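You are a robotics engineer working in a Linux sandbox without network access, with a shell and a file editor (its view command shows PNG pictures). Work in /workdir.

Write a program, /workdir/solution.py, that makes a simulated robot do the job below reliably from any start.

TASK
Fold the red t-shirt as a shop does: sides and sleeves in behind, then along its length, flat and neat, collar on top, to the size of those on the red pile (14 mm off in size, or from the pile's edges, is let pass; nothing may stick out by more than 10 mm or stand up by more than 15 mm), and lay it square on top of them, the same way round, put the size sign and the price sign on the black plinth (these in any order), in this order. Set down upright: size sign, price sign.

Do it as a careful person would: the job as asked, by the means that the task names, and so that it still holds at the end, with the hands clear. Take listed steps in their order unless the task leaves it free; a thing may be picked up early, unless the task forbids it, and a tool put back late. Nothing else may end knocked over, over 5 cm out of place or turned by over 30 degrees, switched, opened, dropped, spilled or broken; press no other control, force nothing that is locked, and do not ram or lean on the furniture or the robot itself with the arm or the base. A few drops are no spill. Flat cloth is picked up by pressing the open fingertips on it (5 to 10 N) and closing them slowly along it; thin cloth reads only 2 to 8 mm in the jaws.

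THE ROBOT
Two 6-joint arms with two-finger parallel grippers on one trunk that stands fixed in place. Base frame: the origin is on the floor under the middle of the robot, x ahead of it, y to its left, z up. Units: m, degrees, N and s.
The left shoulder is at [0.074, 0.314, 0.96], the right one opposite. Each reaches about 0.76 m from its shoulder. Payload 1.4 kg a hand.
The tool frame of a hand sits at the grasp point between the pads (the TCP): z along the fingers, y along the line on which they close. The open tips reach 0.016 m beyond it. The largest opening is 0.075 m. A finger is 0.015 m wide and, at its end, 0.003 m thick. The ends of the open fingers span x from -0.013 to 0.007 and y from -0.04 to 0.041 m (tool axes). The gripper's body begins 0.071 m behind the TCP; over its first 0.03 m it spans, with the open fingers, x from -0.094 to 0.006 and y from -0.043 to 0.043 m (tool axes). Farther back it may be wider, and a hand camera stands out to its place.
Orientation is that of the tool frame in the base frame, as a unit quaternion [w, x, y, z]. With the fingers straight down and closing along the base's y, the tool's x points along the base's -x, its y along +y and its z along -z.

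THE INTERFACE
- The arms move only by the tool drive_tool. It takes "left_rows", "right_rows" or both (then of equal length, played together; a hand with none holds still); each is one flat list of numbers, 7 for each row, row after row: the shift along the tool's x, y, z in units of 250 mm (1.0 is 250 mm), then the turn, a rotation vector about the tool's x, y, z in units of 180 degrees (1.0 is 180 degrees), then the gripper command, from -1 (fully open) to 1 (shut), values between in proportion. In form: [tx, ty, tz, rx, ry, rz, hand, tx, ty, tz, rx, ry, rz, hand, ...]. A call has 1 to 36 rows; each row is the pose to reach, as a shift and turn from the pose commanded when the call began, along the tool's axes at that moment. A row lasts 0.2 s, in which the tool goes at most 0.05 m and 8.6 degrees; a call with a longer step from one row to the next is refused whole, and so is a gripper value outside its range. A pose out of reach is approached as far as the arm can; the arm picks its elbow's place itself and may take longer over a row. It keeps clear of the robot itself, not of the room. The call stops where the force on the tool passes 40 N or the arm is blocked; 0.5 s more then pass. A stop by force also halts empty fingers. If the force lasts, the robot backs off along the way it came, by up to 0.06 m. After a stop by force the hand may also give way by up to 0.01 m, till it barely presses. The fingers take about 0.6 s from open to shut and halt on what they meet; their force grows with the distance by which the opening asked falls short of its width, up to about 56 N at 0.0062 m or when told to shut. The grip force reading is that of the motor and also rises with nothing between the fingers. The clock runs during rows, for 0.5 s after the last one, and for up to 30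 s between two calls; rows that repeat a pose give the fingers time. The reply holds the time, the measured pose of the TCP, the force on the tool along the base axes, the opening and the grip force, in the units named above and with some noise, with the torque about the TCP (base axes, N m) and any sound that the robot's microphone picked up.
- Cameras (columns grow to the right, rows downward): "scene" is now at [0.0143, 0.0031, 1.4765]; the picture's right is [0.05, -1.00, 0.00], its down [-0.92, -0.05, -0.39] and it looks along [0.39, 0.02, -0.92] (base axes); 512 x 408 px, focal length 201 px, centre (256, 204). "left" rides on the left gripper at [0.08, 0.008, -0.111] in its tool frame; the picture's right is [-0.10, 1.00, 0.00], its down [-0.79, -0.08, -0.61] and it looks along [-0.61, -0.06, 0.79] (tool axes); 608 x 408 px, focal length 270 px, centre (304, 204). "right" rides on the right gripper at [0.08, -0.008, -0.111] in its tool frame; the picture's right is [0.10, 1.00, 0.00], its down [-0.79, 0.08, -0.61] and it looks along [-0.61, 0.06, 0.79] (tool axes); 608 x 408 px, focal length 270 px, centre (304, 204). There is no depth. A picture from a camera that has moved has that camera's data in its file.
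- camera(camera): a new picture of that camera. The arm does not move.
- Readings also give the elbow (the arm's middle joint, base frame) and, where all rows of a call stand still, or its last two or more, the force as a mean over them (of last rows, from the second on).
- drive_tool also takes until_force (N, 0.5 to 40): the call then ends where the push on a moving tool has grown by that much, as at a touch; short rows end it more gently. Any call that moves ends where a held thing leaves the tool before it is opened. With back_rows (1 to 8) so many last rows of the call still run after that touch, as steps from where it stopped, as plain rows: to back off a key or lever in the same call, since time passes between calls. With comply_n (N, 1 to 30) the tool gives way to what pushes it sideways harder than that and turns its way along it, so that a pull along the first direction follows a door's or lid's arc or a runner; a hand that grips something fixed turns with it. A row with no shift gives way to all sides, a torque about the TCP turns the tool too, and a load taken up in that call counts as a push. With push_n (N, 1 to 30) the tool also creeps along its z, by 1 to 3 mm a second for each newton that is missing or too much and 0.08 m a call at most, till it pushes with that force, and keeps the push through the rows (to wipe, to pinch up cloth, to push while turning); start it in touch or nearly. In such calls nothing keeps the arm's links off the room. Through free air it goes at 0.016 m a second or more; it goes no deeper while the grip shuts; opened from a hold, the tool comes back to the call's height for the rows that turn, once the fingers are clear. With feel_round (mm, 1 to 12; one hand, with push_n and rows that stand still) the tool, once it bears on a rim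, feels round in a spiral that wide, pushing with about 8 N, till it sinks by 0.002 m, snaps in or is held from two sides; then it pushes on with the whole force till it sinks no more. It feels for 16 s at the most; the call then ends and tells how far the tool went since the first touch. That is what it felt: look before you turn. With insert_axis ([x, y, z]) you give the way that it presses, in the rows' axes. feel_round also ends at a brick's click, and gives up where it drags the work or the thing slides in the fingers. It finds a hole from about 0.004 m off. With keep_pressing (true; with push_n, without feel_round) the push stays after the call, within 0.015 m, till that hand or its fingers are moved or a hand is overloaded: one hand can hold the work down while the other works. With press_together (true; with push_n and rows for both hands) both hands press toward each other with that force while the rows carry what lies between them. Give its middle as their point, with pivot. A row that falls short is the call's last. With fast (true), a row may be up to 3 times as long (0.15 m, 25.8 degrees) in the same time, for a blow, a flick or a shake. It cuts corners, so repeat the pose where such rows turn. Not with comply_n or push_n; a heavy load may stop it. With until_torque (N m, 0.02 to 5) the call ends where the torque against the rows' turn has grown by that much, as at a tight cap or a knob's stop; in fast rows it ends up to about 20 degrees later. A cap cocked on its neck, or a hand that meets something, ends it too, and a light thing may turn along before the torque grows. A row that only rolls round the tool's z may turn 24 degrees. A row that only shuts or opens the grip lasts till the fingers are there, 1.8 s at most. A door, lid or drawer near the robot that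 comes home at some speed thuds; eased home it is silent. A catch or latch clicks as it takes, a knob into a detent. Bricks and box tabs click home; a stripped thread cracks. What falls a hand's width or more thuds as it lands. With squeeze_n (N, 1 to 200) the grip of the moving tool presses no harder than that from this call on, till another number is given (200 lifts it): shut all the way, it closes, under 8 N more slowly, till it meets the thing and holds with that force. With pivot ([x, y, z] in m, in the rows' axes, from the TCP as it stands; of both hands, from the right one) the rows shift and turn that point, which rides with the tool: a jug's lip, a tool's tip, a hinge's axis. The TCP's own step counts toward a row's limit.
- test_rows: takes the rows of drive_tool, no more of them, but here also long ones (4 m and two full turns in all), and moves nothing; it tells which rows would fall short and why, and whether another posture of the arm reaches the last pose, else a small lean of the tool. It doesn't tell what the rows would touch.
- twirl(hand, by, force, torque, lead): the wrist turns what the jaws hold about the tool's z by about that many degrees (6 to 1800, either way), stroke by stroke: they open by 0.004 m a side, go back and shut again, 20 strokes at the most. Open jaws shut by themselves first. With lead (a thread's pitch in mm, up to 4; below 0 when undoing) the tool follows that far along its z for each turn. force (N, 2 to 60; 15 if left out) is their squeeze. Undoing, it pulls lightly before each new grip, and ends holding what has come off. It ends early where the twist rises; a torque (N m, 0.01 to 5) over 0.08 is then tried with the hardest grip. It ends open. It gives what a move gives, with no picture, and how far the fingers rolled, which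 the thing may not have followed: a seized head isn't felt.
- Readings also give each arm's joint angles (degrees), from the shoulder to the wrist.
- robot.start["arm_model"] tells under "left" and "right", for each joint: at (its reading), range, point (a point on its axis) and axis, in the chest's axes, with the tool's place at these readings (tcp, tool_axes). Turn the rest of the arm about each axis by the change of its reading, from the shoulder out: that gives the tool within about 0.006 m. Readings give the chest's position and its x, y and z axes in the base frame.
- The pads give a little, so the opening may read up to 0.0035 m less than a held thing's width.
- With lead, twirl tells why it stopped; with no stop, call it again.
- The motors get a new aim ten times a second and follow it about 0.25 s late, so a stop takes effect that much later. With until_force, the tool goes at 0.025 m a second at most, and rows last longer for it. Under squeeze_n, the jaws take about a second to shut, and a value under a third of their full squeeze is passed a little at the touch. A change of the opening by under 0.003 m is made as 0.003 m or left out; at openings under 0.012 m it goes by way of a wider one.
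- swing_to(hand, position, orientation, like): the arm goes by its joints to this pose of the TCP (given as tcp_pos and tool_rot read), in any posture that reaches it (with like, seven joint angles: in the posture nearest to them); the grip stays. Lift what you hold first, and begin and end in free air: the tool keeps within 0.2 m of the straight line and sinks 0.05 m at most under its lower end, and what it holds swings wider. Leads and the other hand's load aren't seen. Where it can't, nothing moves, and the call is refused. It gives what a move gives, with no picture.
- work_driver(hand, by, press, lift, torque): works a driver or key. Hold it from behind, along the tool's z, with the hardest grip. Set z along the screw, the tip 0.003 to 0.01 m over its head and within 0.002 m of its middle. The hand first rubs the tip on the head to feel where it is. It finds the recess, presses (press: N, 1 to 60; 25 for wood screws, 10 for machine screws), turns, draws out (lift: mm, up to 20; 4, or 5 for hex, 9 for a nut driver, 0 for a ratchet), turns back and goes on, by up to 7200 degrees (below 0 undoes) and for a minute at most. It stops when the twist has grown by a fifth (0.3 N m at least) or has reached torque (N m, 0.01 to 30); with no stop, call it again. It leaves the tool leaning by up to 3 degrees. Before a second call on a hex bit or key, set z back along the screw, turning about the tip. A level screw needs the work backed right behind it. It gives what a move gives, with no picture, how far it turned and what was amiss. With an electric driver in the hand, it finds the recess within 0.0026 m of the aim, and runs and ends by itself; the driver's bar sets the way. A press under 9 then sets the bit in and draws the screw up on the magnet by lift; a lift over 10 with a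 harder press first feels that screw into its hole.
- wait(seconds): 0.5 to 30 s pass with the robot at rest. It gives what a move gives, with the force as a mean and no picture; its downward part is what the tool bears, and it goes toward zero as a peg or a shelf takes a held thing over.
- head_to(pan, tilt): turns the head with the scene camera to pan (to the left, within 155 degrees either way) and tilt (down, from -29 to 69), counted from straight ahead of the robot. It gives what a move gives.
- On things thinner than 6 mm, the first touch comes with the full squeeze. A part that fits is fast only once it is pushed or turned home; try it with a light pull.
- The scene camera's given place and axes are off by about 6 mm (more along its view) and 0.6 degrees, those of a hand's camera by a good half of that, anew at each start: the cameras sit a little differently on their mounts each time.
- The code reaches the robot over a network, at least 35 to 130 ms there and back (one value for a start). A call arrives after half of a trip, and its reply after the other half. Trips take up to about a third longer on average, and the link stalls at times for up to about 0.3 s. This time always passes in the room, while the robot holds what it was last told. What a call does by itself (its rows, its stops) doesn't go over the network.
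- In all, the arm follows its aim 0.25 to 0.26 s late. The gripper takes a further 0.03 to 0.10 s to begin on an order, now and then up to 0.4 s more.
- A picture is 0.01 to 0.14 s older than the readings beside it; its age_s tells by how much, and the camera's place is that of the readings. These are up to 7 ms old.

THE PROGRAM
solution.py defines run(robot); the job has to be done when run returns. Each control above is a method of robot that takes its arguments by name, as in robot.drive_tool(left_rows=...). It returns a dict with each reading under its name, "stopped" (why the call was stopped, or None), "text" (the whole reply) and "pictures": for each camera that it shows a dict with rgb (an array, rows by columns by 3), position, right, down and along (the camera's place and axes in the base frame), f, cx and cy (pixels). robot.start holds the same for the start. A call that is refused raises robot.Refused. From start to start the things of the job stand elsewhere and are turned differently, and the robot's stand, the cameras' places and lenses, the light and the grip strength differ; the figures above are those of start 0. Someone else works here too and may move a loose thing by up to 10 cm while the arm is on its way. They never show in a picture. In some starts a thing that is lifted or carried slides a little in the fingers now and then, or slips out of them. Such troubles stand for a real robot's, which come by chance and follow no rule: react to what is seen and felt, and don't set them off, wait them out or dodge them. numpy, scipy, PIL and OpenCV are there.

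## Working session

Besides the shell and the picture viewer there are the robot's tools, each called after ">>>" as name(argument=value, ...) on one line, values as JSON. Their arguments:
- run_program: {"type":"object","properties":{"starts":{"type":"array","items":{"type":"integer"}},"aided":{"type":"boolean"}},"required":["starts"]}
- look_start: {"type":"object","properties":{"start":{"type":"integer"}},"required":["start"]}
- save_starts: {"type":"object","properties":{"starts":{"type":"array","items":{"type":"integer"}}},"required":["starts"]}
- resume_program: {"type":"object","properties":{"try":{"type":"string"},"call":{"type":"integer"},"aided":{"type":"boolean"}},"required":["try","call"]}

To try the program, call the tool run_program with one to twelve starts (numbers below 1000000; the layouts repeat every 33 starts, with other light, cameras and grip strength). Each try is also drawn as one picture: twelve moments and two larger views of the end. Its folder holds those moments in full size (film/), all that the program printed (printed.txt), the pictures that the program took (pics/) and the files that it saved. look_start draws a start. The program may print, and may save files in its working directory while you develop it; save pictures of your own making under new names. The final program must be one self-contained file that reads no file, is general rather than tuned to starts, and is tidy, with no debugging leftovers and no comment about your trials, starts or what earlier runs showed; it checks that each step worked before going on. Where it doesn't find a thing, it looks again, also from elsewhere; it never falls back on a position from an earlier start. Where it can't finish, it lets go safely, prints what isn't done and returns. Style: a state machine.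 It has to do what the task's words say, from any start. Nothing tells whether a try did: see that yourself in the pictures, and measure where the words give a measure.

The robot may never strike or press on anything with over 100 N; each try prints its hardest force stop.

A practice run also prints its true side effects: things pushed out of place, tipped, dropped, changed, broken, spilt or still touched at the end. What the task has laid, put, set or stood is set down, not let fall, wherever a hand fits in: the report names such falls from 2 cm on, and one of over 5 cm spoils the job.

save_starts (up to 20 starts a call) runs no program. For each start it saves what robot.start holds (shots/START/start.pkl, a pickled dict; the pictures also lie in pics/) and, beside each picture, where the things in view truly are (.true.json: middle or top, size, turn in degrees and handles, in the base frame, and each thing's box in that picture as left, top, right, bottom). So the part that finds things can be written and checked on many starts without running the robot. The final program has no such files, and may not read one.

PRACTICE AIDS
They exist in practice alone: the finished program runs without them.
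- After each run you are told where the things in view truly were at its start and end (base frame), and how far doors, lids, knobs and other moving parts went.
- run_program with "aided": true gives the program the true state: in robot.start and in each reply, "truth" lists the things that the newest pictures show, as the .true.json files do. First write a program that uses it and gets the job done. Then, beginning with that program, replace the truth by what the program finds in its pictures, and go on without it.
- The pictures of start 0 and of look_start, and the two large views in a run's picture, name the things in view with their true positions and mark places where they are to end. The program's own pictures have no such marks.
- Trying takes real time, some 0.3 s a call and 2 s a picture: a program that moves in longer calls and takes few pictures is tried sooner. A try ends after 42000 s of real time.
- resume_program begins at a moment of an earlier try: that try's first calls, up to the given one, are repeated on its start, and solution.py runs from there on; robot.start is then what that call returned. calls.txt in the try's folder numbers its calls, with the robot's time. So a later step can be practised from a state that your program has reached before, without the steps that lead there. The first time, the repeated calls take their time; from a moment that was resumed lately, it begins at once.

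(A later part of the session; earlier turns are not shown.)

```bash
cd /workdir; cat src/e_cloth.py
```

```text
# ---------------------------------------------------------------- handling cloth

PINCH_OPENING, PINCH_FORCE = 0.03, 10
HOLDS_CLOTH = 0.001  # the jaws read more than this with cloth between them


def holding(arms, hands):
    return all(arms.width(hand) > HOLDS_CLOTH for hand in hands)


def pinch(arms, grips, opening=PINCH_OPENING):
    """Sets one fingertip on the cloth and one beside its edge, and draws the outer one to the inner one.

    Each hand's grip is a point on the edge, the direction into the cloth and the hand's attitude.
    """
    middles = {hand: edge + inward * (opening / 2 - 0.004) for hand, (edge, inward, _) in grips.items()}
    for hand, (_, _, rot) in grips.items():
        arms.travel(hand, middles[hand] + 0.05 * UP, rot, opening)
    for height, speed in ((0.008, 0.08), (-0.001, 0.03)):
        arms.follow({hand: [(middles[hand] + height * UP, rot)] for hand, (_, _, rot) in grips.items()}, speed=speed)
    arms.bear_down(list(grips), PINCH_FORCE)
    stages = [*np.arange(0.0055, 0.75 * opening, 0.0055) / opening, 1, 1]
    arms.play({hand: [(arms.aim[hand][0] + inward * opening / 2 * min(1.2 * shut + 0.1, 1), arms.aim[hand][1],
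                       opening * (1 - shut)) for shut in stages] for hand, (_, inward, _) in grips.items()})
    if not holding(arms, grips):
        raise Failed("the fingers did not catch the cloth")


def carry(arms, paths, speed):
    if not arms.follow(paths, speed=speed) or not holding(arms, paths):
        raise Failed("the cloth did not come along")


def smooth_out(arms, hands, direction, height, stroke):
    """Lets go and brushes on over the cloth, which lays the pinched edge flat."""
    arms.shift({hand: UP * (height - arms.height(hand)) for hand in hands}, opening=PINCH_OPENING)
    for _ in range(2):
        arms.shift({hand: UP * np.clip(height - arms.height(hand), -0.004, 0.004) + direction * stroke / 2
                    for hand in hands}, speed=0.06)
    arms.rise(hands, height + 0.07)


def press_and_drag(arms, holds, frames, opening=0.04, depth=0.003, above=0.025):
    """Presses the open fingertips on the cloth and slides it over the table through the frames.

    Each hand's hold is a place and a heading in those frames, and a lean to the side.
    """
    paths = {hand: [] for hand in holds}
    for frame, (hand, (u, v, heading, side)) in itertools.product(frames, holds.items()):
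        tip = frame.at(u, v, -depth)
        rot = lean_to_reach(hand, tip + 0.01 * UP, attitude(frame.yaw + heading, 0, side), slack=0.018)
        paths[hand].append((tip + UP * abs(rot[2, 1]) * opening / 2, rot))

    def over_start(hand, height):
        tip, rot = paths[hand][0]
        return tip + height * UP, lean_to_reach(hand, tip + height * UP, rot, slack=0.016)

    for hand in sorted(holds, key=lambda hand: paths[hand][0][0][0]):
        if np.linalg.norm(arms.tip(hand)[0] - paths[hand][0][0]) > 0.15:
            arms.travel(hand, *over_start(hand, above + 0.045), opening)
    for height, speed in ((above + 0.045, 0.1), (above, 0.08), (0, 0.04)):
        arms.follow({hand: [over_start(hand, height)] for hand in holds}, speed=speed)
    if not (arms.follow({hand: path[1:] for hand, path in paths.items()}, speed=0.07) and arms.catch_up(holds)):
        raise Failed("the hands were stopped while sliding the t-shirt")
    arms.rise(list(holds), above + 0.045)


# ---------------------------------------------------------------- the folds

CUFF_SLANT = bearing(CUFF_TOP - CUFF_LOW)
CORNER_FOLD = {"left": 0.08, "right": 0.069}  # how far from the shirt's middle the side folds are laid
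SLEEVE_FOLD = {"left": 0.075, "right": 0.07}
CUFF_SHARE, SLEEVE_SHIFT = 0.7, (0.006, 0.018)
LENGTH_FOLD = 0.165  # how far from the hem the cross fold is laid
STRIP_LENGTH = STRIP[:, 0].max()
HEM_REACH = 0.6  # the farthest x to which the hands can bring the shoulders
LAY_GRIP, LAY_OPENING = (0.029, 0.053), 0.058
LAY_TILT = {"left": 36, "right": 30}
LAY_SCOOP = 7.5  # the lean that puts the outer finger on the table while the inner one is on all the layers
HOLDS_PACKAGE = 0.0025

# The ways of the hands, ahead and up, that lift the package till it hangs and that lay it down again.
LIFT_PATH = ((-0.002, 0.02), (-0.007, 0.05), (-0.022, 0.082), (-0.04, 0.12), (-0.07, 0.155), (-0.11, 0.17))
LAY_PATH = ((-0.146, 0.167), (-0.137, 0.137), (-0.096, 0.106), (-0.05, 0.065), (-0.018, 0.034), (0, 0.018))


def flap_path(arms, hand, shirt, goal, top, headings, count):
    """The arc on which the hand turns a pinched flap over to the goal, given as for the shirt's left side."""
    sign = SIGN[hand]
    start = shirt.local(arms.tip(hand)[0]) * (1, sign)
    tilt, path = np.degrees(np.arccos(-arms.target(hand)[1][2, 2])), []
    for share in np.linspace(0, 1, count + 1)[1:]:
        over = (1 - np.cos(np.pi * share)) / 2
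        u, v = start + (goal - start) * (share, over)
        tip = shirt.at(u, sign * v, top * np.sin(np.pi * share) + 0.017 * share)
        yaw = shirt.yaw + sign * np.interp(over, (0, 1), headings)
        tilt = max(tilt, least_tilt(hand, tip, yaw, 0.016 + 0.004 * share))
        path.append((tip, attitude(yaw, tilt)))
    return path


def fold_corner(arms, hand, shirt):
    """Turns the corner of the hem over, which begins the side fold."""
    sign, fold, rot = SIGN[hand], CORNER_FOLD[hand], attitude(shirt.yaw)
    inward = -sign * rot[:, 1]
    pinch(arms, {hand: (shirt.at(0.022, sign * HEM_CORNER[1]), inward, rot)})
    u, v = shirt.local(arms.tip(hand)[0]) * (1, sign)
    carry(arms, {hand: flap_path(arms, hand, shirt, vec(u, 2 * fold - v), 0.6 * (v - fold), (0, 0), 8)}, 0.08)
    smooth_out(arms, (hand,), inward, 0.013, 0.03)


def find_sleeve(view, shirt, sign):
    """The frame in which the open shirt's outline fits one sleeve, which may have swung about its shoulder."""
    points = view.lift(view.cloth_edges(), CLOTH)
    u, v = (shirt.local(points) * (1, sign)).T
    points, shoulder = points[(u > 0.12) & (np.abs(v - 0.19) < 0.07)], SHOULDER * (1, sign)
    fits = [fit_outline(points, shirt.moved(*shoulder, sign * swing).moved(*-shoulder), SHIRT,
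                        lambda local: (sign * local[:, 1] > 0.148) & (local[:, 0] > 0.18), (0.01, 0.005, 0.002))
            for swing in (0, 10, 20)]
    sleeve, count = max(fits, key=lambda fit: fit[1])
    if count < 25:
        raise Failed("the sleeve does not lie open")
    return sleeve


def fold_sleeve(arms, hand, shirt, sleeve):
    """Turns the sleeve and the rest of its side over."""
    sign, fold = SIGN[hand], SLEEVE_FOLD[hand]
    cuff = sleeve.at(*(CUFF_LOW + CUFF_SHARE * (CUFF_TOP - CUFF_LOW)) * (1, sign))
    far = np.linalg.norm((cuff - arm_base(hand))[:2])
    yaw = sleeve.yaw + sign * (CUFF_SLANT - np.interp(far, (0.5, 0.56), (0, 20)))
    inward = -sign * attitude(yaw)[:, 1]
    tilt = max(least_tilt(hand, cuff + step, yaw) for step in (0.05 * UP, PINCH_OPENING * inward - 0.01 * UP))
    pinch(arms, {hand: (cuff, inward, attitude(yaw, tilt))})
    u, v = sleeve.local(arms.tip(hand)[0]) * (1, sign)
    headings = (sign * (yaw - shirt.yaw), -CUFF_SLANT)
    path = flap_path(arms, hand, shirt, vec(u, 2 * fold - v) + SLEEVE_SHIFT, 0.55 * (v - fold), headings, 12)
    carry(arms, {hand: path}, 0.1)
    smooth_out(arms, (hand,), -sign * path[-1][1][:, 1], 0.013 if hand == "left" else 0.016, 0.05)


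def side_profile(view, shirt, sign):
    """How far a folded side lies from the shirt's middle, at places from the hem to the shoulder."""
    u, v = (shirt.local(view.lift(view.cloth_edges(), FOLD_EDGE)) * (1, sign)).T
    bands = [v[(np.abs(u - along) < 0.012) & (v > 0.03) & (v < 0.24)] for along in np.arange(0.03, 0.3, 0.05)]
    if min(map(len, bands)) < 2:
        raise Failed("a side of the t-shirt is hidden")
    return np.array([np.median(band) for band in bands])


def quarter_turn(arms, strip, goal):
    """Turns the strip to the left: half way to the goal, or from there to the goal."""
    start, end = strip.moved(STRIP_LENGTH / 2, 0), goal.moved(STRIP_LENGTH / 2, 0)
    if end.yaw - start.yaw > 110:
        holds, end = {"left": (0.115, 0.02, -15, 0), "right": (-0.115, -0.045, -60, 0)}, start.towards(end, 0.5)
    else:
        holds = {"left": (0.115, -0.02, -122, -8), "right": (-0.11, -0.04, -165, 0)}
    press_and_drag(arms, holds, start.way_to(end))


def shoulder_corner(view, strip, sign):
    points = strip.local(view.lift(view.cloth_edges(), FOLD_EDGE)) * (1, sign)
    points = points[(np.abs(points - (0.32, 0.081)) < (0.06, 0.029)).all(1)]
    if len(points) < 5:
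        raise Failed("a shoulder of the t-shirt is hidden")
    outward = points.sum(1)
    return strip.at(*points[outward > outward.max() - 0.003].mean(0) * (1, sign))


def fold_across(arms, view, strip):
    """Takes the strip, whose collar points at the robot, by the shoulders and lays them on the hem.

    Gives the frame of the package that this makes.
    """
    tilt, grips, yaws = 32, {}, {}
    for hand in HANDS:
        corner, yaw = shoulder_corner(view, strip, -SIGN[hand]), strip.yaw + SIGN[hand] * 58
        roll = Posture(hand, corner, attitude(yaw, tilt)).joints[5]
        yaw += roll - np.clip(roll, -105, 105)
        rot, yaws[hand] = attitude(yaw, tilt), (yaw, strip.yaw + SIGN[hand] * 130)
        inward = SIGN[hand] * rot[:, 1]
        grips[hand] = (corner + 0.002 * inward - 0.006 * turn("z", yaw)[:, 0], inward, rot)
    pinch(arms, grips, 0.034)
    held = {hand: strip.local(arms.tip(hand)[0]) - (0, SIGN[hand] * 0.004) for hand in HANDS}
    pull = strip.origin[0] - HEM_REACH
    if pull > 0.005:
        carry(arms, {hand: [(strip.at(u + pull * share, v, z), grips[hand][2]) for share, z in ((0.2, 0.012), (1, 0.025))]
                     for hand, (u, v) in held.items()}, 0.08)
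        strip = strip.moved(pull, 0)
    paths = {hand: [] for hand in HANDS}
    for over, (hand, (u, v)) in itertools.product((1 - np.cos(np.linspace(0, np.pi, 17)[1:])) / 2, held.items()):
        height = np.interp(over, (0, 0.03, 0.12, 0.85, 1), (0.02, 0.045, 0.075, 0.075, 0.03))
        tip = strip.at(u + 2 * (LENGTH_FOLD - u) * over, v, height)
        rot = attitude(np.interp(over, (0, 1), yaws[hand]), tilt)
        paths[hand].append((tip, lean_to_reach(hand, tip, rot, slack=0.016)))
    carry(arms, paths, 0.12)
    smooth_out(arms, HANDS, -strip.axes[:, 0], 0.027, 0.035)
    return strip.moved(LENGTH_FOLD - LENGTH / 2, 0, -180)


def shift_package(arms, hand, package, goal):
    """Slides the package over the table, with the hand leaning ahead only, so that both fingers bear."""
    frames = package.way_to(goal)
    for tilt, heading in itertools.product(range(0, 46, 3), sorted(range(-90, 91, 10), key=abs)):
        if all(reachable(hand, frame.at(-0.008, 0, 0.01), attitude(frame.yaw + heading, tilt), 0.02) for frame in frames):
            break
    else:
        raise Failed(f"the {hand} hand can't reach the folded t-shirt")
    path = [(frame.at(-0.008, 0, -0.001), attitude(frame.yaw + heading, tilt)) for frame in frames]
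    tip, rot = path[0]
    arms.travel(hand, tip + 0.08 * UP, lean_to_reach(hand, tip + 0.08 * UP, rot, slack=0.016), FULL_OPEN)
    for height, speed in ((0.035, 0.08), (0, 0.04)):
        arms.move(hand, tip + height * UP, rot, speed=speed)
    if not (arms.follow({hand: path[1:]}, speed=0.07) and arms.catch_up([hand])):
        raise Failed("the hand was stopped while sliding the t-shirt")
    arms.rise([hand], 0.08)


def lay_pose(hand, frame, u, v, z, scoop=0.0):
    """A hand's pose at its side of a folded shirt, closing along the shirt's length."""
    tip = frame.at(u, SIGN[hand] * v, z)
    rot = frame.axes @ turn("y", scoop) @ attitude(-90 * SIGN[hand], LAY_TILT[hand])
    return tip, lean_to_reach(hand, tip, rot, most=65, slack=0.016)


def hem_left_behind(arms, hand, package):
    view = arms.look(hand)
    places = np.array([[package.at(u, SIGN[hand] * v) for u in (0.025, 0.035, 0.045)] for v in (0.02, 0.035, 0.05)])
    return view.sample(view.red_mask().astype(np.float32), places).mean() > 0.3


def lift_package(arms, package):
    """Takes the package by shoulders and hem and lifts it till it hangs. Gives the u at which each hand holds it."""
    u, v = LAY_GRIP
    pinch(arms, {hand: (package.at(u + LAY_OPENING - 0.004, SIGN[hand] * v), -package.axes[:, 0],
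                        lay_pose(hand, package, u + 0.02, v, 0.05, LAY_SCOOP)[1]) for hand in HANDS}, LAY_OPENING)
    held = {hand: package.local(arms.tip(hand)[0])[0] for hand in HANDS}
    paths = {hand: [lay_pose(hand, package, held[hand] + ahead, v + 0.002, z, LAY_SCOOP * (z < 0.1))
                    for ahead, z in LIFT_PATH] for hand in HANDS}
    arms.follow({hand: path[:3] for hand, path in paths.items()}, speed=0.1)
    if any(arms.width(hand) < HOLDS_PACKAGE or hem_left_behind(arms, hand, package) for hand in HANDS):
        arms.follow({hand: path[1::-1] for hand, path in paths.items()}, speed=0.1)
        smooth_out(arms, HANDS, package.axes[:, 0], 0.02, 0.04)
        raise Failed("the fingers did not catch all the layers")
    carry(arms, {hand: path[3:] for hand, path in paths.items()}, 0.1)
    return held


def lay_on_pile(arms, held, pile):
    """Hangs the package over the pile's near edge and lays it down from there."""
    paths = {hand: [lay_pose(hand, pile, u + 0.007 + ahead, LAY_GRIP[1] + 0.002, PILE_TOP + z) for ahead, z in LAY_PATH]
             for hand, u in held.items()}
    carry(arms, {hand: path[:1] for hand, path in paths.items()}, 0.1)
    carry(arms, {hand: path[1:] for hand, path in paths.items()}, 0.08)
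    arms.grip(HANDS, PINCH_OPENING, 2)
    arms.shift({hand: 0.05 * pile.axes[:, 0] + 0.006 * UP for hand in HANDS}, speed=0.05)
    arms.rise(HANDS, PILE_TOP + 0.06)


def pat_down(arms, pile, places=((0.047, 0.05), (0.003, 0.058), (-0.048, 0.058), (-0.022, 0.05))):
    """Presses the bulges out of the collar and the folds of the shirt on the pile."""
    arms.grip(HANDS, 0.046)
    for u, v in places:
        arms.follow({hand: [lay_pose(hand, pile, u, v, PILE_TOP + z) for z in (0.05, 0.004, 0.004, 0.05)]
                     for hand in HANDS}, speed=0.07)
    arms.rise(HANDS, PILE_TOP + 0.1)
```

```bash
cd /workdir; cat src/e_pile.py
```

```text
# ---------------------------------------------------------------- sliding the pile

PILE_GYRATION = 0.072  # turning the pile by a radian is as hard as sliding it this far
MOST_SLANT, MOST_OFFSET = 20, 0.04  # of an easy push, against the normal and the middle of the side that it bears on
STROKE, PUSH_LEAD = 0.16, 0.003  # the longest push between two looks, and how far the fingers bear ahead of their tips

# Stances of the pushing hand, the best first: its heading against the push and its tilt.
LOADED_STANCES = ((180, -24), (180, -18), (0, 47), (180, -13), (180, -7), (180, 0), (180, 6), (180, 12))
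BARE_STANCES = ((180, -7), (180, -13), (180, 0), (180, -20), (0, 47), (180, 6), (180, 12))


class Push:
    """A push on the left or the right side of the lowest shirt, which takes the pile on an arc from start to end."""

    def __init__(self, start, end):
        self.start, self.end = start, end
        self.turn = end.yaw - start.yaw
        ahead, aside = 2 * start.towards(end, 0.5).local(end.origin) + 1e-9
        self.length, self.side = np.hypot(ahead, aside), -np.sign(aside)
        self.offset = (PILE_GYRATION**2 * np.radians(self.turn) + self.side * WIDTH / 2 * ahead) / aside
        strain = max(abs(np.degrees(np.arctan(ahead / aside))) / MOST_SLANT, abs(self.offset) / MOST_OFFSET)
        self.cost = 0.02 + self.length * (1 + 0.3 * strain**2 + 10 * max(strain - 1, 0))

    def frame(self, share):
        scale = share * np.sinc(share * self.turn / 360) / np.sinc(self.turn / 360)
        chord = turn("z", (share - 1) * self.turn / 2) @ (self.end.origin - self.start.origin)
        return Frame(self.start.origin + scale * chord, self.start.yaw + share * self.turn)

    def frames(self):
        return [self.frame(share) for share in np.linspace(0, 1, int(self.length / 0.02) + 2)]

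    def stroke(self, stances, blocks):
        """A hand, its opening and its poses, with both fingertips low on the side; None if no hand reaches."""
        offset, frames = np.clip(self.offset, -0.06, 0.052), self.frames()
        places = [(frames[0], 0.03, 0.06), (frames[0], 0.03, 0)] + [(frame, PUSH_LEAD, 0) for frame in frames]
        places += [(frames[-1], 0.03, 0), (frames[-1], 0.03, 0.06)]
        choices = itertools.product(range(-52, 53, 4), stances, HANDS[::-1])
        for lean, stance, hand in sorted(choices, key=lambda choice: abs(choice[0]) + 8 * stances.index(choice[1])):
            slope, poses = np.sin(np.radians(abs(lean))), []
            opening = min(FULL_OPEN, 0.01 / max(slope, 0.01), 2 * (0.065 - abs(offset + 0.005)))
            near, far = np.interp(offset + vec(-1, 1) * opening / 2, *PILE[:5].T)
            taper = bearing((opening, far - near))
            leaning = turn("z", (taper - 90) * self.side) @ turn("x", lean) @ attitude(*stance)
            for frame, back, height in places:
                pose = (frame.at(offset, self.side * ((near + far) / 2 + back), 0.005 + slope * opening / 2 + height),
                        frame.axes @ leaning)
                if not (reachable(hand, *pose, 0.016) and keeps_clear(*pose, opening, blocks)):
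                    break
                poses.append(pose)
            else:
                return hand, opening, poses
        return None


def plan_push(pile, goal, stances, blocks):
    """The next push and its stroke: straight to the goal, or the first of two that keep best clear of the blocks."""
    def clearance(frame):
        return min(gap(frame.world(PILE), block.outline) for block in blocks)

    plans = [[Push(pile, goal)]]
    for length, side, slant, offset in itertools.product((0.03, 0.05, 0.08, 0.12, 0.16, 0.22), (-1, 1),
                                                         np.radians(np.linspace(-1, 1, 5) * MOST_SLANT),
                                                         np.linspace(-0.06, 0.06, 13)):
        ahead, aside = length * np.sin(slant), -side * length * np.cos(slant)
        half = np.degrees(offset * aside - side * WIDTH / 2 * ahead) / PILE_GYRATION**2 / 2
        if abs(half) < 20:
            via = pile.moved(0, 0, half).moved(ahead, aside, half)
            plans.append([Push(pile, via), Push(via, goal)])
    least, lowest, best = min(clearance(pile), clearance(goal), 0.015), np.inf, None
    for cost, plan in sorted(((sum(push.cost for push in plan), plan) for plan in plans), key=lambda pair: pair[0]):
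        if cost > lowest:
            break
        cost += 20 * max(least - min(clearance(frame) for push in plan for frame in push.frames()), 0)
        push = Push(pile, plan[0].frame(1 / np.ceil(plan[0].length / STROKE)))
        stroke = cost < lowest and push.stroke(stances, blocks)
        if stroke:
            lowest, best = cost, (push, stroke)
    if not best:
        raise Failed("no hand can reach the side of the pile")
    return best


def push_pile(arms, hand, opening, poses):
    over, beside, *path, back, away = poses
    arms.travel(hand, *over, opening)
    arms.move(hand, beside[0] + 0.003 * UP, speed=0.08)
    arms.trim(hand, beside[0], 0.002)
    droop = (arms.target(hand)[0] - arms.tip(hand)[0]) * UP
    if not arms.follow({hand: [(tip + droop, rot) for tip, rot in path + path[-1:] * 2]}, speed=0.07):
        raise Failed("the hand was stopped while sliding the pile")
    arms.follow({hand: [back, away]}, speed=0.1)
    arms.park(hand)
```

```bash
cd /workdir; cat src/a_geom.py src/b_view.py
```

```text
"""Folds the red t-shirt, lays it on the red pile and stands the two signs on the black plinth."""

import copy
import itertools

import cv2
import numpy as np
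from scipy import ndimage, optimize, spatial
from scipy.spatial.transform import Rotation

# ---------------------------------------------------------------- geometry

HANDS = ("left", "right")
SIGN = {"left": 1, "right": -1}
UP = np.array([0.0, 0.0, 1.0])
TABLE = 0.74  # height of the table top in the calibrated frame
TIP = np.array([0.003, 0.0, 0.016])  # middle of the fingertips, tool frame
FULL_OPEN = 0.075
HAND_CAMERA = np.array([0.08, 0.0, -0.111])
HAND_BULK = np.array([*itertools.product((-0.094, -0.044, 0.006), (-0.055, 0, 0.055), (-0.071, -0.1)),
                      *itertools.product((0.055, 0.08, 0.105), (-0.025, 0, 0.025), (-0.086, -0.111, -0.136))])
UPPER_ARM, FOREARM, WRIST, HAND, FINGER_OFFSET = 0.264, 0.2522, 0.074, 0.1663, 0.044
ELBOW_OFFSET = 13.76
JOINT_RANGES = (147, 117, 174, 88, 87, 118)
SAFE_RANGES = (140, 112, 168, 81, 75, 113)  # these leave room for what the calibration adds


class Failed(Exception):
    """A step did not work."""


def vec(*values):
    return np.array(values, float)


def unit(v):
    return v / np.linalg.norm(v)


def wrap(angle, period=360):
    return (angle + period / 2) % period - period / 2


def bearing(v):
    return np.degrees(np.arctan2(v[1], v[0]))


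def turn(axis, degrees):
    return Rotation.from_euler(axis, degrees, degrees=True).as_matrix()


def exp_turn(rotvec):
    return Rotation.from_rotvec(rotvec).as_matrix()


def log_turn(matrix):
    return Rotation.from_matrix(matrix).as_rotvec()


def attitude(yaw, tilt=0.0, side=0.0):
    """Fingers down and closing across the heading `yaw`, leaning ahead by `tilt` and to the left by `side`."""
    return turn("z", yaw) @ turn("y", -tilt) @ turn("x", side) @ np.diag([-1.0, 1.0, -1.0])


class Frame:
    """A place and a heading on the table: u runs along the heading, v to its left."""

    def __init__(self, origin, yaw):
        self.origin = vec(origin[0], origin[1], TABLE)
        self.yaw = yaw
        self.axes = turn("z", yaw)

    def at(self, u, v, z=0.0):
        return self.origin + self.axes @ vec(u, v, z)

    def local(self, points):
        return (np.asarray(points)[..., :2] - self.origin[:2]) @ self.axes[:2, :2]

    def world(self, points):
        return np.asarray(points) @ self.axes[:2, :2].T + self.origin[:2]

    def moved(self, u, v, yaw=0.0):
        return Frame(self.at(u, v), self.yaw + yaw)

    def towards(self, other, share):
        return Frame(self.origin + (other.origin - self.origin) * share, self.yaw + (other.yaw - self.yaw) * share)

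    def distance(self, other):
        return np.linalg.norm(other.origin - self.origin)

    def way_to(self, other):
        """The frames from this one to the other, in small steps."""
        count = int(max(self.distance(other) / 0.02, abs(other.yaw - self.yaw) / 6)) + 2
        return [self.towards(other, share) for share in np.linspace(0, 1, count)]


def arm_base(hand):
    return vec(0.06, 0.3 * SIGN[hand], 0.9602)


class Posture:
    """The arm's elbow-up posture for a pose of the TCP."""

    def __init__(self, hand, pos, rot):
        self.pos, self.rot, self.base = pos, rot, arm_base(hand)
        fingers = rot[:, 2]
        self.cuff = pos - HAND * fingers - FINGER_OFFSET * rot[:, 0]
        swing = bearing(self.cuff - self.base)
        out, self.across, _ = turn("z", swing).T
        pitch = np.arctan2(fingers[2], fingers @ out)
        link = out * np.cos(pitch) + UP * np.sin(pitch)
        self.wrist = self.cuff - WRIST * link
        self.shoulder = self.base + 0.02 * out
        ahead, above = (self.wrist - self.shoulder) @ out, self.wrist[2] - self.shoulder[2]
        span = np.hypot(ahead, above)
        bend = np.arccos(np.clip((span**2 - UPPER_ARM**2 - FOREARM**2) / (2 * UPPER_ARM * FOREARM), -1, 1))
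        rise = np.arctan2(above, ahead) + np.arctan2(FOREARM * np.sin(bend), UPPER_ARM + FOREARM * np.cos(bend))
        self.elbow = self.shoulder + UPPER_ARM * (out * np.cos(rise) + UP * np.sin(rise))
        self.pivot = np.cross(self.across, link)
        roll = np.arctan2(rot[:, 0] @ np.cross(fingers, self.pivot), rot[:, 0] @ self.pivot)
        sway = np.arcsin(np.clip(fingers @ self.across, -1, 1))
        lean, fold = 90 - np.degrees(rise), np.degrees(bend) + ELBOW_OFFSET
        self.joints = vec(swing, lean, fold, 90 - lean - fold - np.degrees(pitch), np.degrees(sway), np.degrees(roll))
        self.slack = UPPER_ARM + FOREARM - span

    def reachable(self, slack, ranges=SAFE_RANGES):
        return self.slack >= slack and bool(np.all(np.abs(self.joints) <= ranges))

    def error_model(self):
        """How the true pose (shift, turn) follows from joint offsets, sag under gravity and a shift of the base."""
        axes = np.array([UP, self.across, self.across, self.across, -self.pivot, self.rot[:, 2]])
        points = np.array([self.base, self.shoulder, self.elbow, self.wrist, self.cuff, self.cuff])
        jacobian = np.vstack([np.cross(axes, self.pos - points).T, axes.T])
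        centres = [(self.shoulder + self.elbow) / 2, (self.elbow + self.wrist) / 2, (self.wrist + self.cuff) / 2,
                   self.cuff + 0.06 * self.rot[:, 2]]
        masses = (1.3, 1.0, 0.45, 1.1)
        load = [sum(m * axes[j] @ np.cross(c - points[j], -9.8 * UP) for c, m in zip(centres[j - 1:], masses[j - 1:]))
                for j in range(1, 5)]
        return np.hstack([jacobian, jacobian[:, 1:5] * load / (10, 5, 1, 0.3), np.eye(6)[:, :3]])


def forward(hand, joints):
    """The pose of the TCP for the joint angles of a Posture."""
    swing, lean, fold, pitch, sway, roll = joints
    rot = turn("z", swing)
    pos = arm_base(hand) + 0.02 * rot[:, 0]
    for angle, length in ((lean, UPPER_ARM), (fold - ELBOW_OFFSET, FOREARM), (pitch + ELBOW_OFFSET, WRIST)):
        rot = rot @ turn("y", angle)
        pos = pos + length * rot[:, 2]
    rot = rot @ turn("x", -sway) @ turn("z", roll)
    return pos + rot @ vec(FINGER_OFFSET, 0, HAND), rot


def reachable(hand, tip, rot, slack):
    return Posture(hand, tip - rot @ TIP, rot).reachable(slack)


def lean_to_reach(hand, tip, rot, axis=None, most=50, slack=0.014):
    """`rot` leaned as little as needed to reach `tip`: about `axis`, or else straight away from the shoulder."""
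    away = np.cross(unit((tip - arm_base(hand)) * (1, 1, 0)), UP)
    axis = away if axis is None else axis * np.sign(axis @ away)
    for angle in np.radians(np.arange(0, most + 0.1, 0.5)):
        leaned = exp_turn(axis * angle) @ rot
        if reachable(hand, tip, leaned, slack):
            return leaned
    raise Failed(f"the {hand} hand can't reach {np.round(tip, 2)}")


def least_tilt(hand, tip, yaw, slack=0.016):
    for tilt in range(48):
        if reachable(hand, tip, attitude(yaw, tilt), slack):
            return tilt
    raise Failed(f"the {hand} hand can't reach {np.round(tip, 2)}")


def mirrored(half, other_half=None):
    """A closed outline from its left half, which is given in millimetres."""
    return np.vstack([half, np.multiply(half if other_half is None else other_half, (1, -1))[::-1]]) / 1000


def hull(points):
    return points[spatial.ConvexHull(points).vertices[::-1]]


def inside(points, polygon):
    """How deep the points lie within a convex polygon whose corners run clockwise."""
    sides = np.roll(polygon, -1, 0) - polygon
    normals = sides[:, ::-1] * (1, -1) / np.linalg.norm(sides, axis=1, keepdims=True)
    return (points[..., :2] @ normals.T - (polygon * normals).sum(1)).min(-1)


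def gap(one, other):
    """The room between two convex polygons, below zero where they overlap."""
    return -inside(np.zeros(2), hull((one[:, None] - other).reshape(-1, 2)))


class Block:
    """A thing that stands on the table, or `base` over it."""

    def __init__(self, frame, polygon, top, base=0.0):
        self.frame, self.top, self.base = frame, top, base
        self.outline = hull(frame.world(polygon))


def keeps_clear(tip, rot, opening, blocks):
    """Whether the hand's body and camera are clear of the table, and they and the fingers clear of the blocks."""
    fingers = [(x, y * (opening / 2 + thickness), z) for z, back, thickness in ((0.016, 0, 0.006), (-0.01, -0.02, 0.012),
               (-0.04, -0.042, 0.022)) for x in (back, 0.008) for y in (-1, 1)]
    points = tip + (np.vstack([HAND_BULK, fingers]) - TIP) @ rot.T
    return points[:len(HAND_BULK), 2].min() > TABLE + 0.008 and not any(
        ((inside(points, block.outline) > -0.006) & (points[:, 2] < TABLE + block.top + 0.006)).any() for block in blocks)


def polygon_offsets(points, polygon):
    """Each point's signed offset from the nearest side of a polygon, that side's normal, and the distance."""
    sides = np.roll(polygon, -1, 0) - polygon
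    rel = points[:, None] - polygon
    rel = rel - np.clip((rel * sides).sum(-1) / (sides**2).sum(-1), 0, 1)[..., None] * sides
    nearest = np.linalg.norm(rel, axis=-1).argmin(1)
    rel = rel[np.arange(len(points)), nearest]
    normals = (sides[:, ::-1] * (-1, 1) / np.linalg.norm(sides, axis=1, keepdims=True))[nearest]
    return (rel * normals).sum(1), normals, np.linalg.norm(rel, axis=1)


# ---------------------------------------------------------------- pictures

class View:
    """A picture and the pose of its camera."""

    def __init__(self, picture):
        self.rgb = np.ascontiguousarray(picture["rgb"])
        self.origin = np.array(picture["position"], float)
        axes = np.column_stack([picture["right"], picture["down"], picture["along"]])
        self.axes = Rotation.from_matrix(axes).as_matrix()
        self.focal = picture["f"]
        self.centre = vec(picture["cx"], picture["cy"]) - 0.5

    def corrected(self, mount, error=np.zeros(6), about=np.zeros(3)):
        """The view with its carrier moved by `error` about a point, and the camera moved by `mount` on it."""
        view = copy.copy(self)
        twist = exp_turn(error[3:])
        axes = twist @ self.axes
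        view.origin = about + error[:3] + twist @ (self.origin - about) + axes @ mount[:3]
        view.axes = axes @ exp_turn(mount[3:])
        return view

    def without(self, frame, polygon, top):
        """The view with a thing on the table blacked out."""
        view = copy.copy(self)
        view.rgb = self.rgb.copy()
        for height in np.linspace(0, top, 5):
            outline = np.round(self.project(np.array([frame.at(*p, height) for p in polygon]))).astype(np.int32)
            cv2.fillPoly(view.rgb, [outline], 0)
            cv2.polylines(view.rgb, [outline], True, 0, 3)
        return view

    def project(self, points):
        local = (points - self.origin) @ self.axes
        return self.centre + self.focal * local[..., :2] / np.maximum(local[..., 2:], 1e-6)

    def rays(self, pixels):
        plane = (np.asarray(pixels, float) - self.centre) / self.focal
        return np.concatenate([plane, np.ones_like(plane[..., :1])], -1) @ self.axes.T

    def lift(self, pixels, height):
        """The points at `height` over the table that the pixels show."""
        rays = self.rays(pixels)
        return self.origin + rays * (TABLE + height - self.origin[2]) / np.minimum(rays[..., 2:], -1e-3)

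    def pixels(self):
        return np.moveaxis(np.indices(self.rgb.shape[:2])[::-1], 0, -1)

    def ground(self, height):
        return self.lift(self.pixels(), height)

    def sample(self, image, points):
        pixels = self.project(points).astype(np.float32)
        return cv2.remap(image, pixels[..., 0], pixels[..., 1], cv2.INTER_LINEAR)

    def redness(self):
        rgb = self.rgb.astype(np.float32)
        return (rgb[..., 0] - rgb[..., 1]) / (rgb[..., 0] + rgb[..., 1] + 10)

    def red_mask(self):
        """Red cloth; the yellow sign is told from it by its lack of blue."""
        rgb = cv2.GaussianBlur(self.rgb, (0, 0), 0.7).astype(np.float32)
        red, green, blue = np.moveaxis(rgb, -1, 0)
        return ((red - green) / (red + green + 10) > 0.25) & (green - blue < red - green)

    def cloth_edges(self):
        """The border between red cloth and the bare table, to a fraction of a pixel."""
        redness, mask = self.redness(), self.red_mask()
        contours = cv2.findContours(mask.astype(np.uint8), cv2.RETR_EXTERNAL, cv2.CHAIN_APPROX_NONE)[0]
        pixels = np.vstack([np.zeros((0, 2), int)] + [c[:, 0] for c in contours if len(c) > 60])
        smooth = cv2.GaussianBlur(redness, (0, 0), 1.2)
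        inward = np.column_stack([cv2.Sobel(smooth, cv2.CV_32F, *d)[pixels[:, 1], pixels[:, 0]]
                                  for d in ((1, 0), (0, 1))])
        inward /= np.linalg.norm(inward, axis=1, keepdims=True) + 1e-9
        line = (pixels[:, None] + np.arange(-5, 5.1, 0.25)[:, None] * inward[:, None]).T[::-1]
        profile = ndimage.map_coordinates(redness, line, order=1, cval=np.nan)
        bright = ndimage.map_coordinates(self.rgb[..., 0].astype(np.float32), line, order=1)
        low, high = profile[:6].mean(0), profile[-6:].mean(0)
        shift = 5.125 - 0.25 * np.clip((profile - low) / (high - low + 1e-6), 0, 1).sum(0)
        good = (high - low > 0.2) & (np.abs(shift) < 2.5) & (bright[:6].mean(0) > 0.8 * bright[-6:].mean(0))
        return (pixels + shift[:, None] * inward)[good]


def table_grid(step, height, xs=(0.1, 0.9), ys=(-0.8, 0.8)):
    x, y = np.meshgrid(np.arange(*xs, step), np.arange(*ys, step), indexing="ij")
    return np.stack([x, y, np.full_like(x, TABLE + height)], -1)


# Outlines of the t-shirt. They begin at the hem, whose middle is the origin; u runs to the collar.
COLLAR = [(344.4, 54.5), (354.5, 45.7), (345.8, 29.5), (342, 16), (341, 1)]
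OPEN_SIDE = [(0, 134.6), (205.6, 133.8), (191, 170), (265, 214), (275, 200), (296.3, 162), (318.3, 114.5)] + COLLAR
FOLDED_SIDE = [(0, 70), (100, 74), (270, 75), (334, 74)] + COLLAR
SHIRT, HALF_FOLDED, STRIP = mirrored(OPEN_SIDE), mirrored(FOLDED_SIDE, OPEN_SIDE), mirrored(FOLDED_SIDE)
HEM_CORNER, _, CUFF_LOW, CUFF_TOP, _, _, SHOULDER = SHIRT[:7]
CLOTH, FOLD_EDGE = 0.002, 0.005  # how high the outermost line of a flat edge and of a fold lies


def off_cuffs(local):
    return (np.abs(local[:, 1]) < 0.165) | (local[:, 0] > 0.264)


def off_lower_sides(local):
    return (local[:, 0] > 0.15) | (np.abs(local[:, 1]) < 0.04)


def fit_outline(points, frame, polygon, keep=None, scales=(0.01, 0.005, 0.002, 0.002)):
    """Moves `frame` till its polygon lies on the points; also gives how many of them lie on it."""
    for scale in np.repeat(scales, 3):
        local = frame.local(points)
        offset, normal, distance = polygon_offsets(local, polygon)
        weight = (distance < 5 * scale) / (1 + (offset / scale) ** 2) * (keep(local) if keep else 1)
        rows = np.column_stack([normal, normal[:, 1] * local[:, 0] - normal[:, 0] * local[:, 1]])
        step = np.linalg.solve(rows.T @ (rows * weight[:, None]) + np.diag([0.1, 0.1, 0.001]),
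                               rows.T @ (weight * offset))
        frame = frame.moved(step[0], step[1], np.degrees(step[2]))
    return frame, int((distance < 0.004).sum())


def match_outline(view, mask, polygon, height, yaws):
    """Where on the table the polygon covers the mask best, and how well."""
    step = 0.005
    middle = (polygon.min(0) + polygon.max(0)) / 2
    half = int(np.linalg.norm(polygon - middle, axis=1).max() / step) + 6
    grid = table_grid(step, height, xs=(0.0, 1.0))
    seen = view.sample(mask.astype(np.float32), grid)
    best = (0.0, None)
    for yaw in yaws:
        shape = np.zeros((2 * half + 1,) * 2, np.uint8)
        corners = Frame((0, 0), yaw).world(polygon - middle) / step + half
        cv2.fillPoly(shape, [np.round(corners[:, ::-1]).astype(np.int32)], 1)
        kernel = 2.0 * shape - cv2.dilate(shape, np.ones((7, 7)))
        score = cv2.filter2D(seen, -1, kernel.astype(np.float32) / shape.sum(), borderType=cv2.BORDER_CONSTANT)
        if score.max() > best[0]:
            best = (score.max(), Frame(grid[np.unravel_index(score.argmax(), score.shape)], yaw).moved(*-middle))
    return best


def find_open_shirt(view):
    """The frame of the open shirt: origin in the middle of the hem, heading to the collar."""
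    score, frame = match_outline(view, view.red_mask(), SHIRT, CLOTH, range(-45, 46, 3))
    if score < 0.75:
        raise Failed("no open red t-shirt in view")
    return fit_outline(view.lift(view.cloth_edges(), CLOTH), frame, SHIRT, off_cuffs)[0]


# Outlines, around their middles, of the pile and of the t-shirt when it is folded into a package.
WIDTH, LENGTH = 0.163, 0.178
PILE = mirrored([(-90, 55), (-81, 68), (-35, 76), (35, 77), (57, 74), (68, 57), (78, 41), (70, 22)])
PACKAGE = mirrored([(-89, 75), (-40, 80), (20, 78), (70, 70), (78, 44)])
PILE_TOP, PACKAGE_TOP, STACK_TOP = 0.04, 0.024, 0.06
PRINT = vec(-0.035, 0.005)  # the middle of the print on the chest


def red_blobs(view):
    """Masks of the red things on the table that are about as large as a folded shirt."""
    labels, count = ndimage.label(ndimage.binary_fill_holes(view.red_mask()))
    seen = view.sample(labels.astype(np.float32), table_grid(0.005, 0.02))
    return [labels == k for k in range(1, count + 1) if 0.5 < (seen == k).sum() * 0.005**2 / (WIDTH * LENGTH) < 1.7]


def block_edges(view, frame, polygon, top):
    """The border of a rounded block; on the sides that face the camera it is the foot, on the others the top."""
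    pixels = view.cloth_edges()
    local = frame.local(view.lift(pixels, top / 2))
    _, normals, distance = polygon_offsets(local, polygon)
    facing = ((frame.local(view.origin) - local) * normals).sum(1) > 0
    return view.lift(pixels, np.where(facing, 0.008, top - 0.008)[:, None])[distance < 0.03]


def find_block(view, polygon, top, near=None):
    """The frame of a folded shirt or a pile, the one nearest to `near`. The print tells which end the collar is."""
    found = []
    for blob in red_blobs(view):
        printed = view.lift(view.pixels()[blob & ~view.red_mask()], top)
        if len(printed) > 20:
            matches = [match_outline(view, blob, polygon * 1.05, top / 2, range(yaw, yaw + 30, 3))
                       for yaw in range(-180, 180, 30)]
            found.append(max(matches, key=lambda match: match[0] - 5 * max(
                np.linalg.norm(match[1].local(printed.mean(0)) - PRINT), 0.02)))
    found = [(score, frame) for score, frame in found if score > 0.6]
    if not found:
        raise Failed("no folded red t-shirt in view")
    frame = max(found, key=lambda match: match[0] if near is None else -match[1].distance(near))[1]
    for _ in range(2):
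        frame = fit_outline(block_edges(view, frame, polygon, top), frame, polygon, scales=(0.008, 0.004))[0]
    return frame
```

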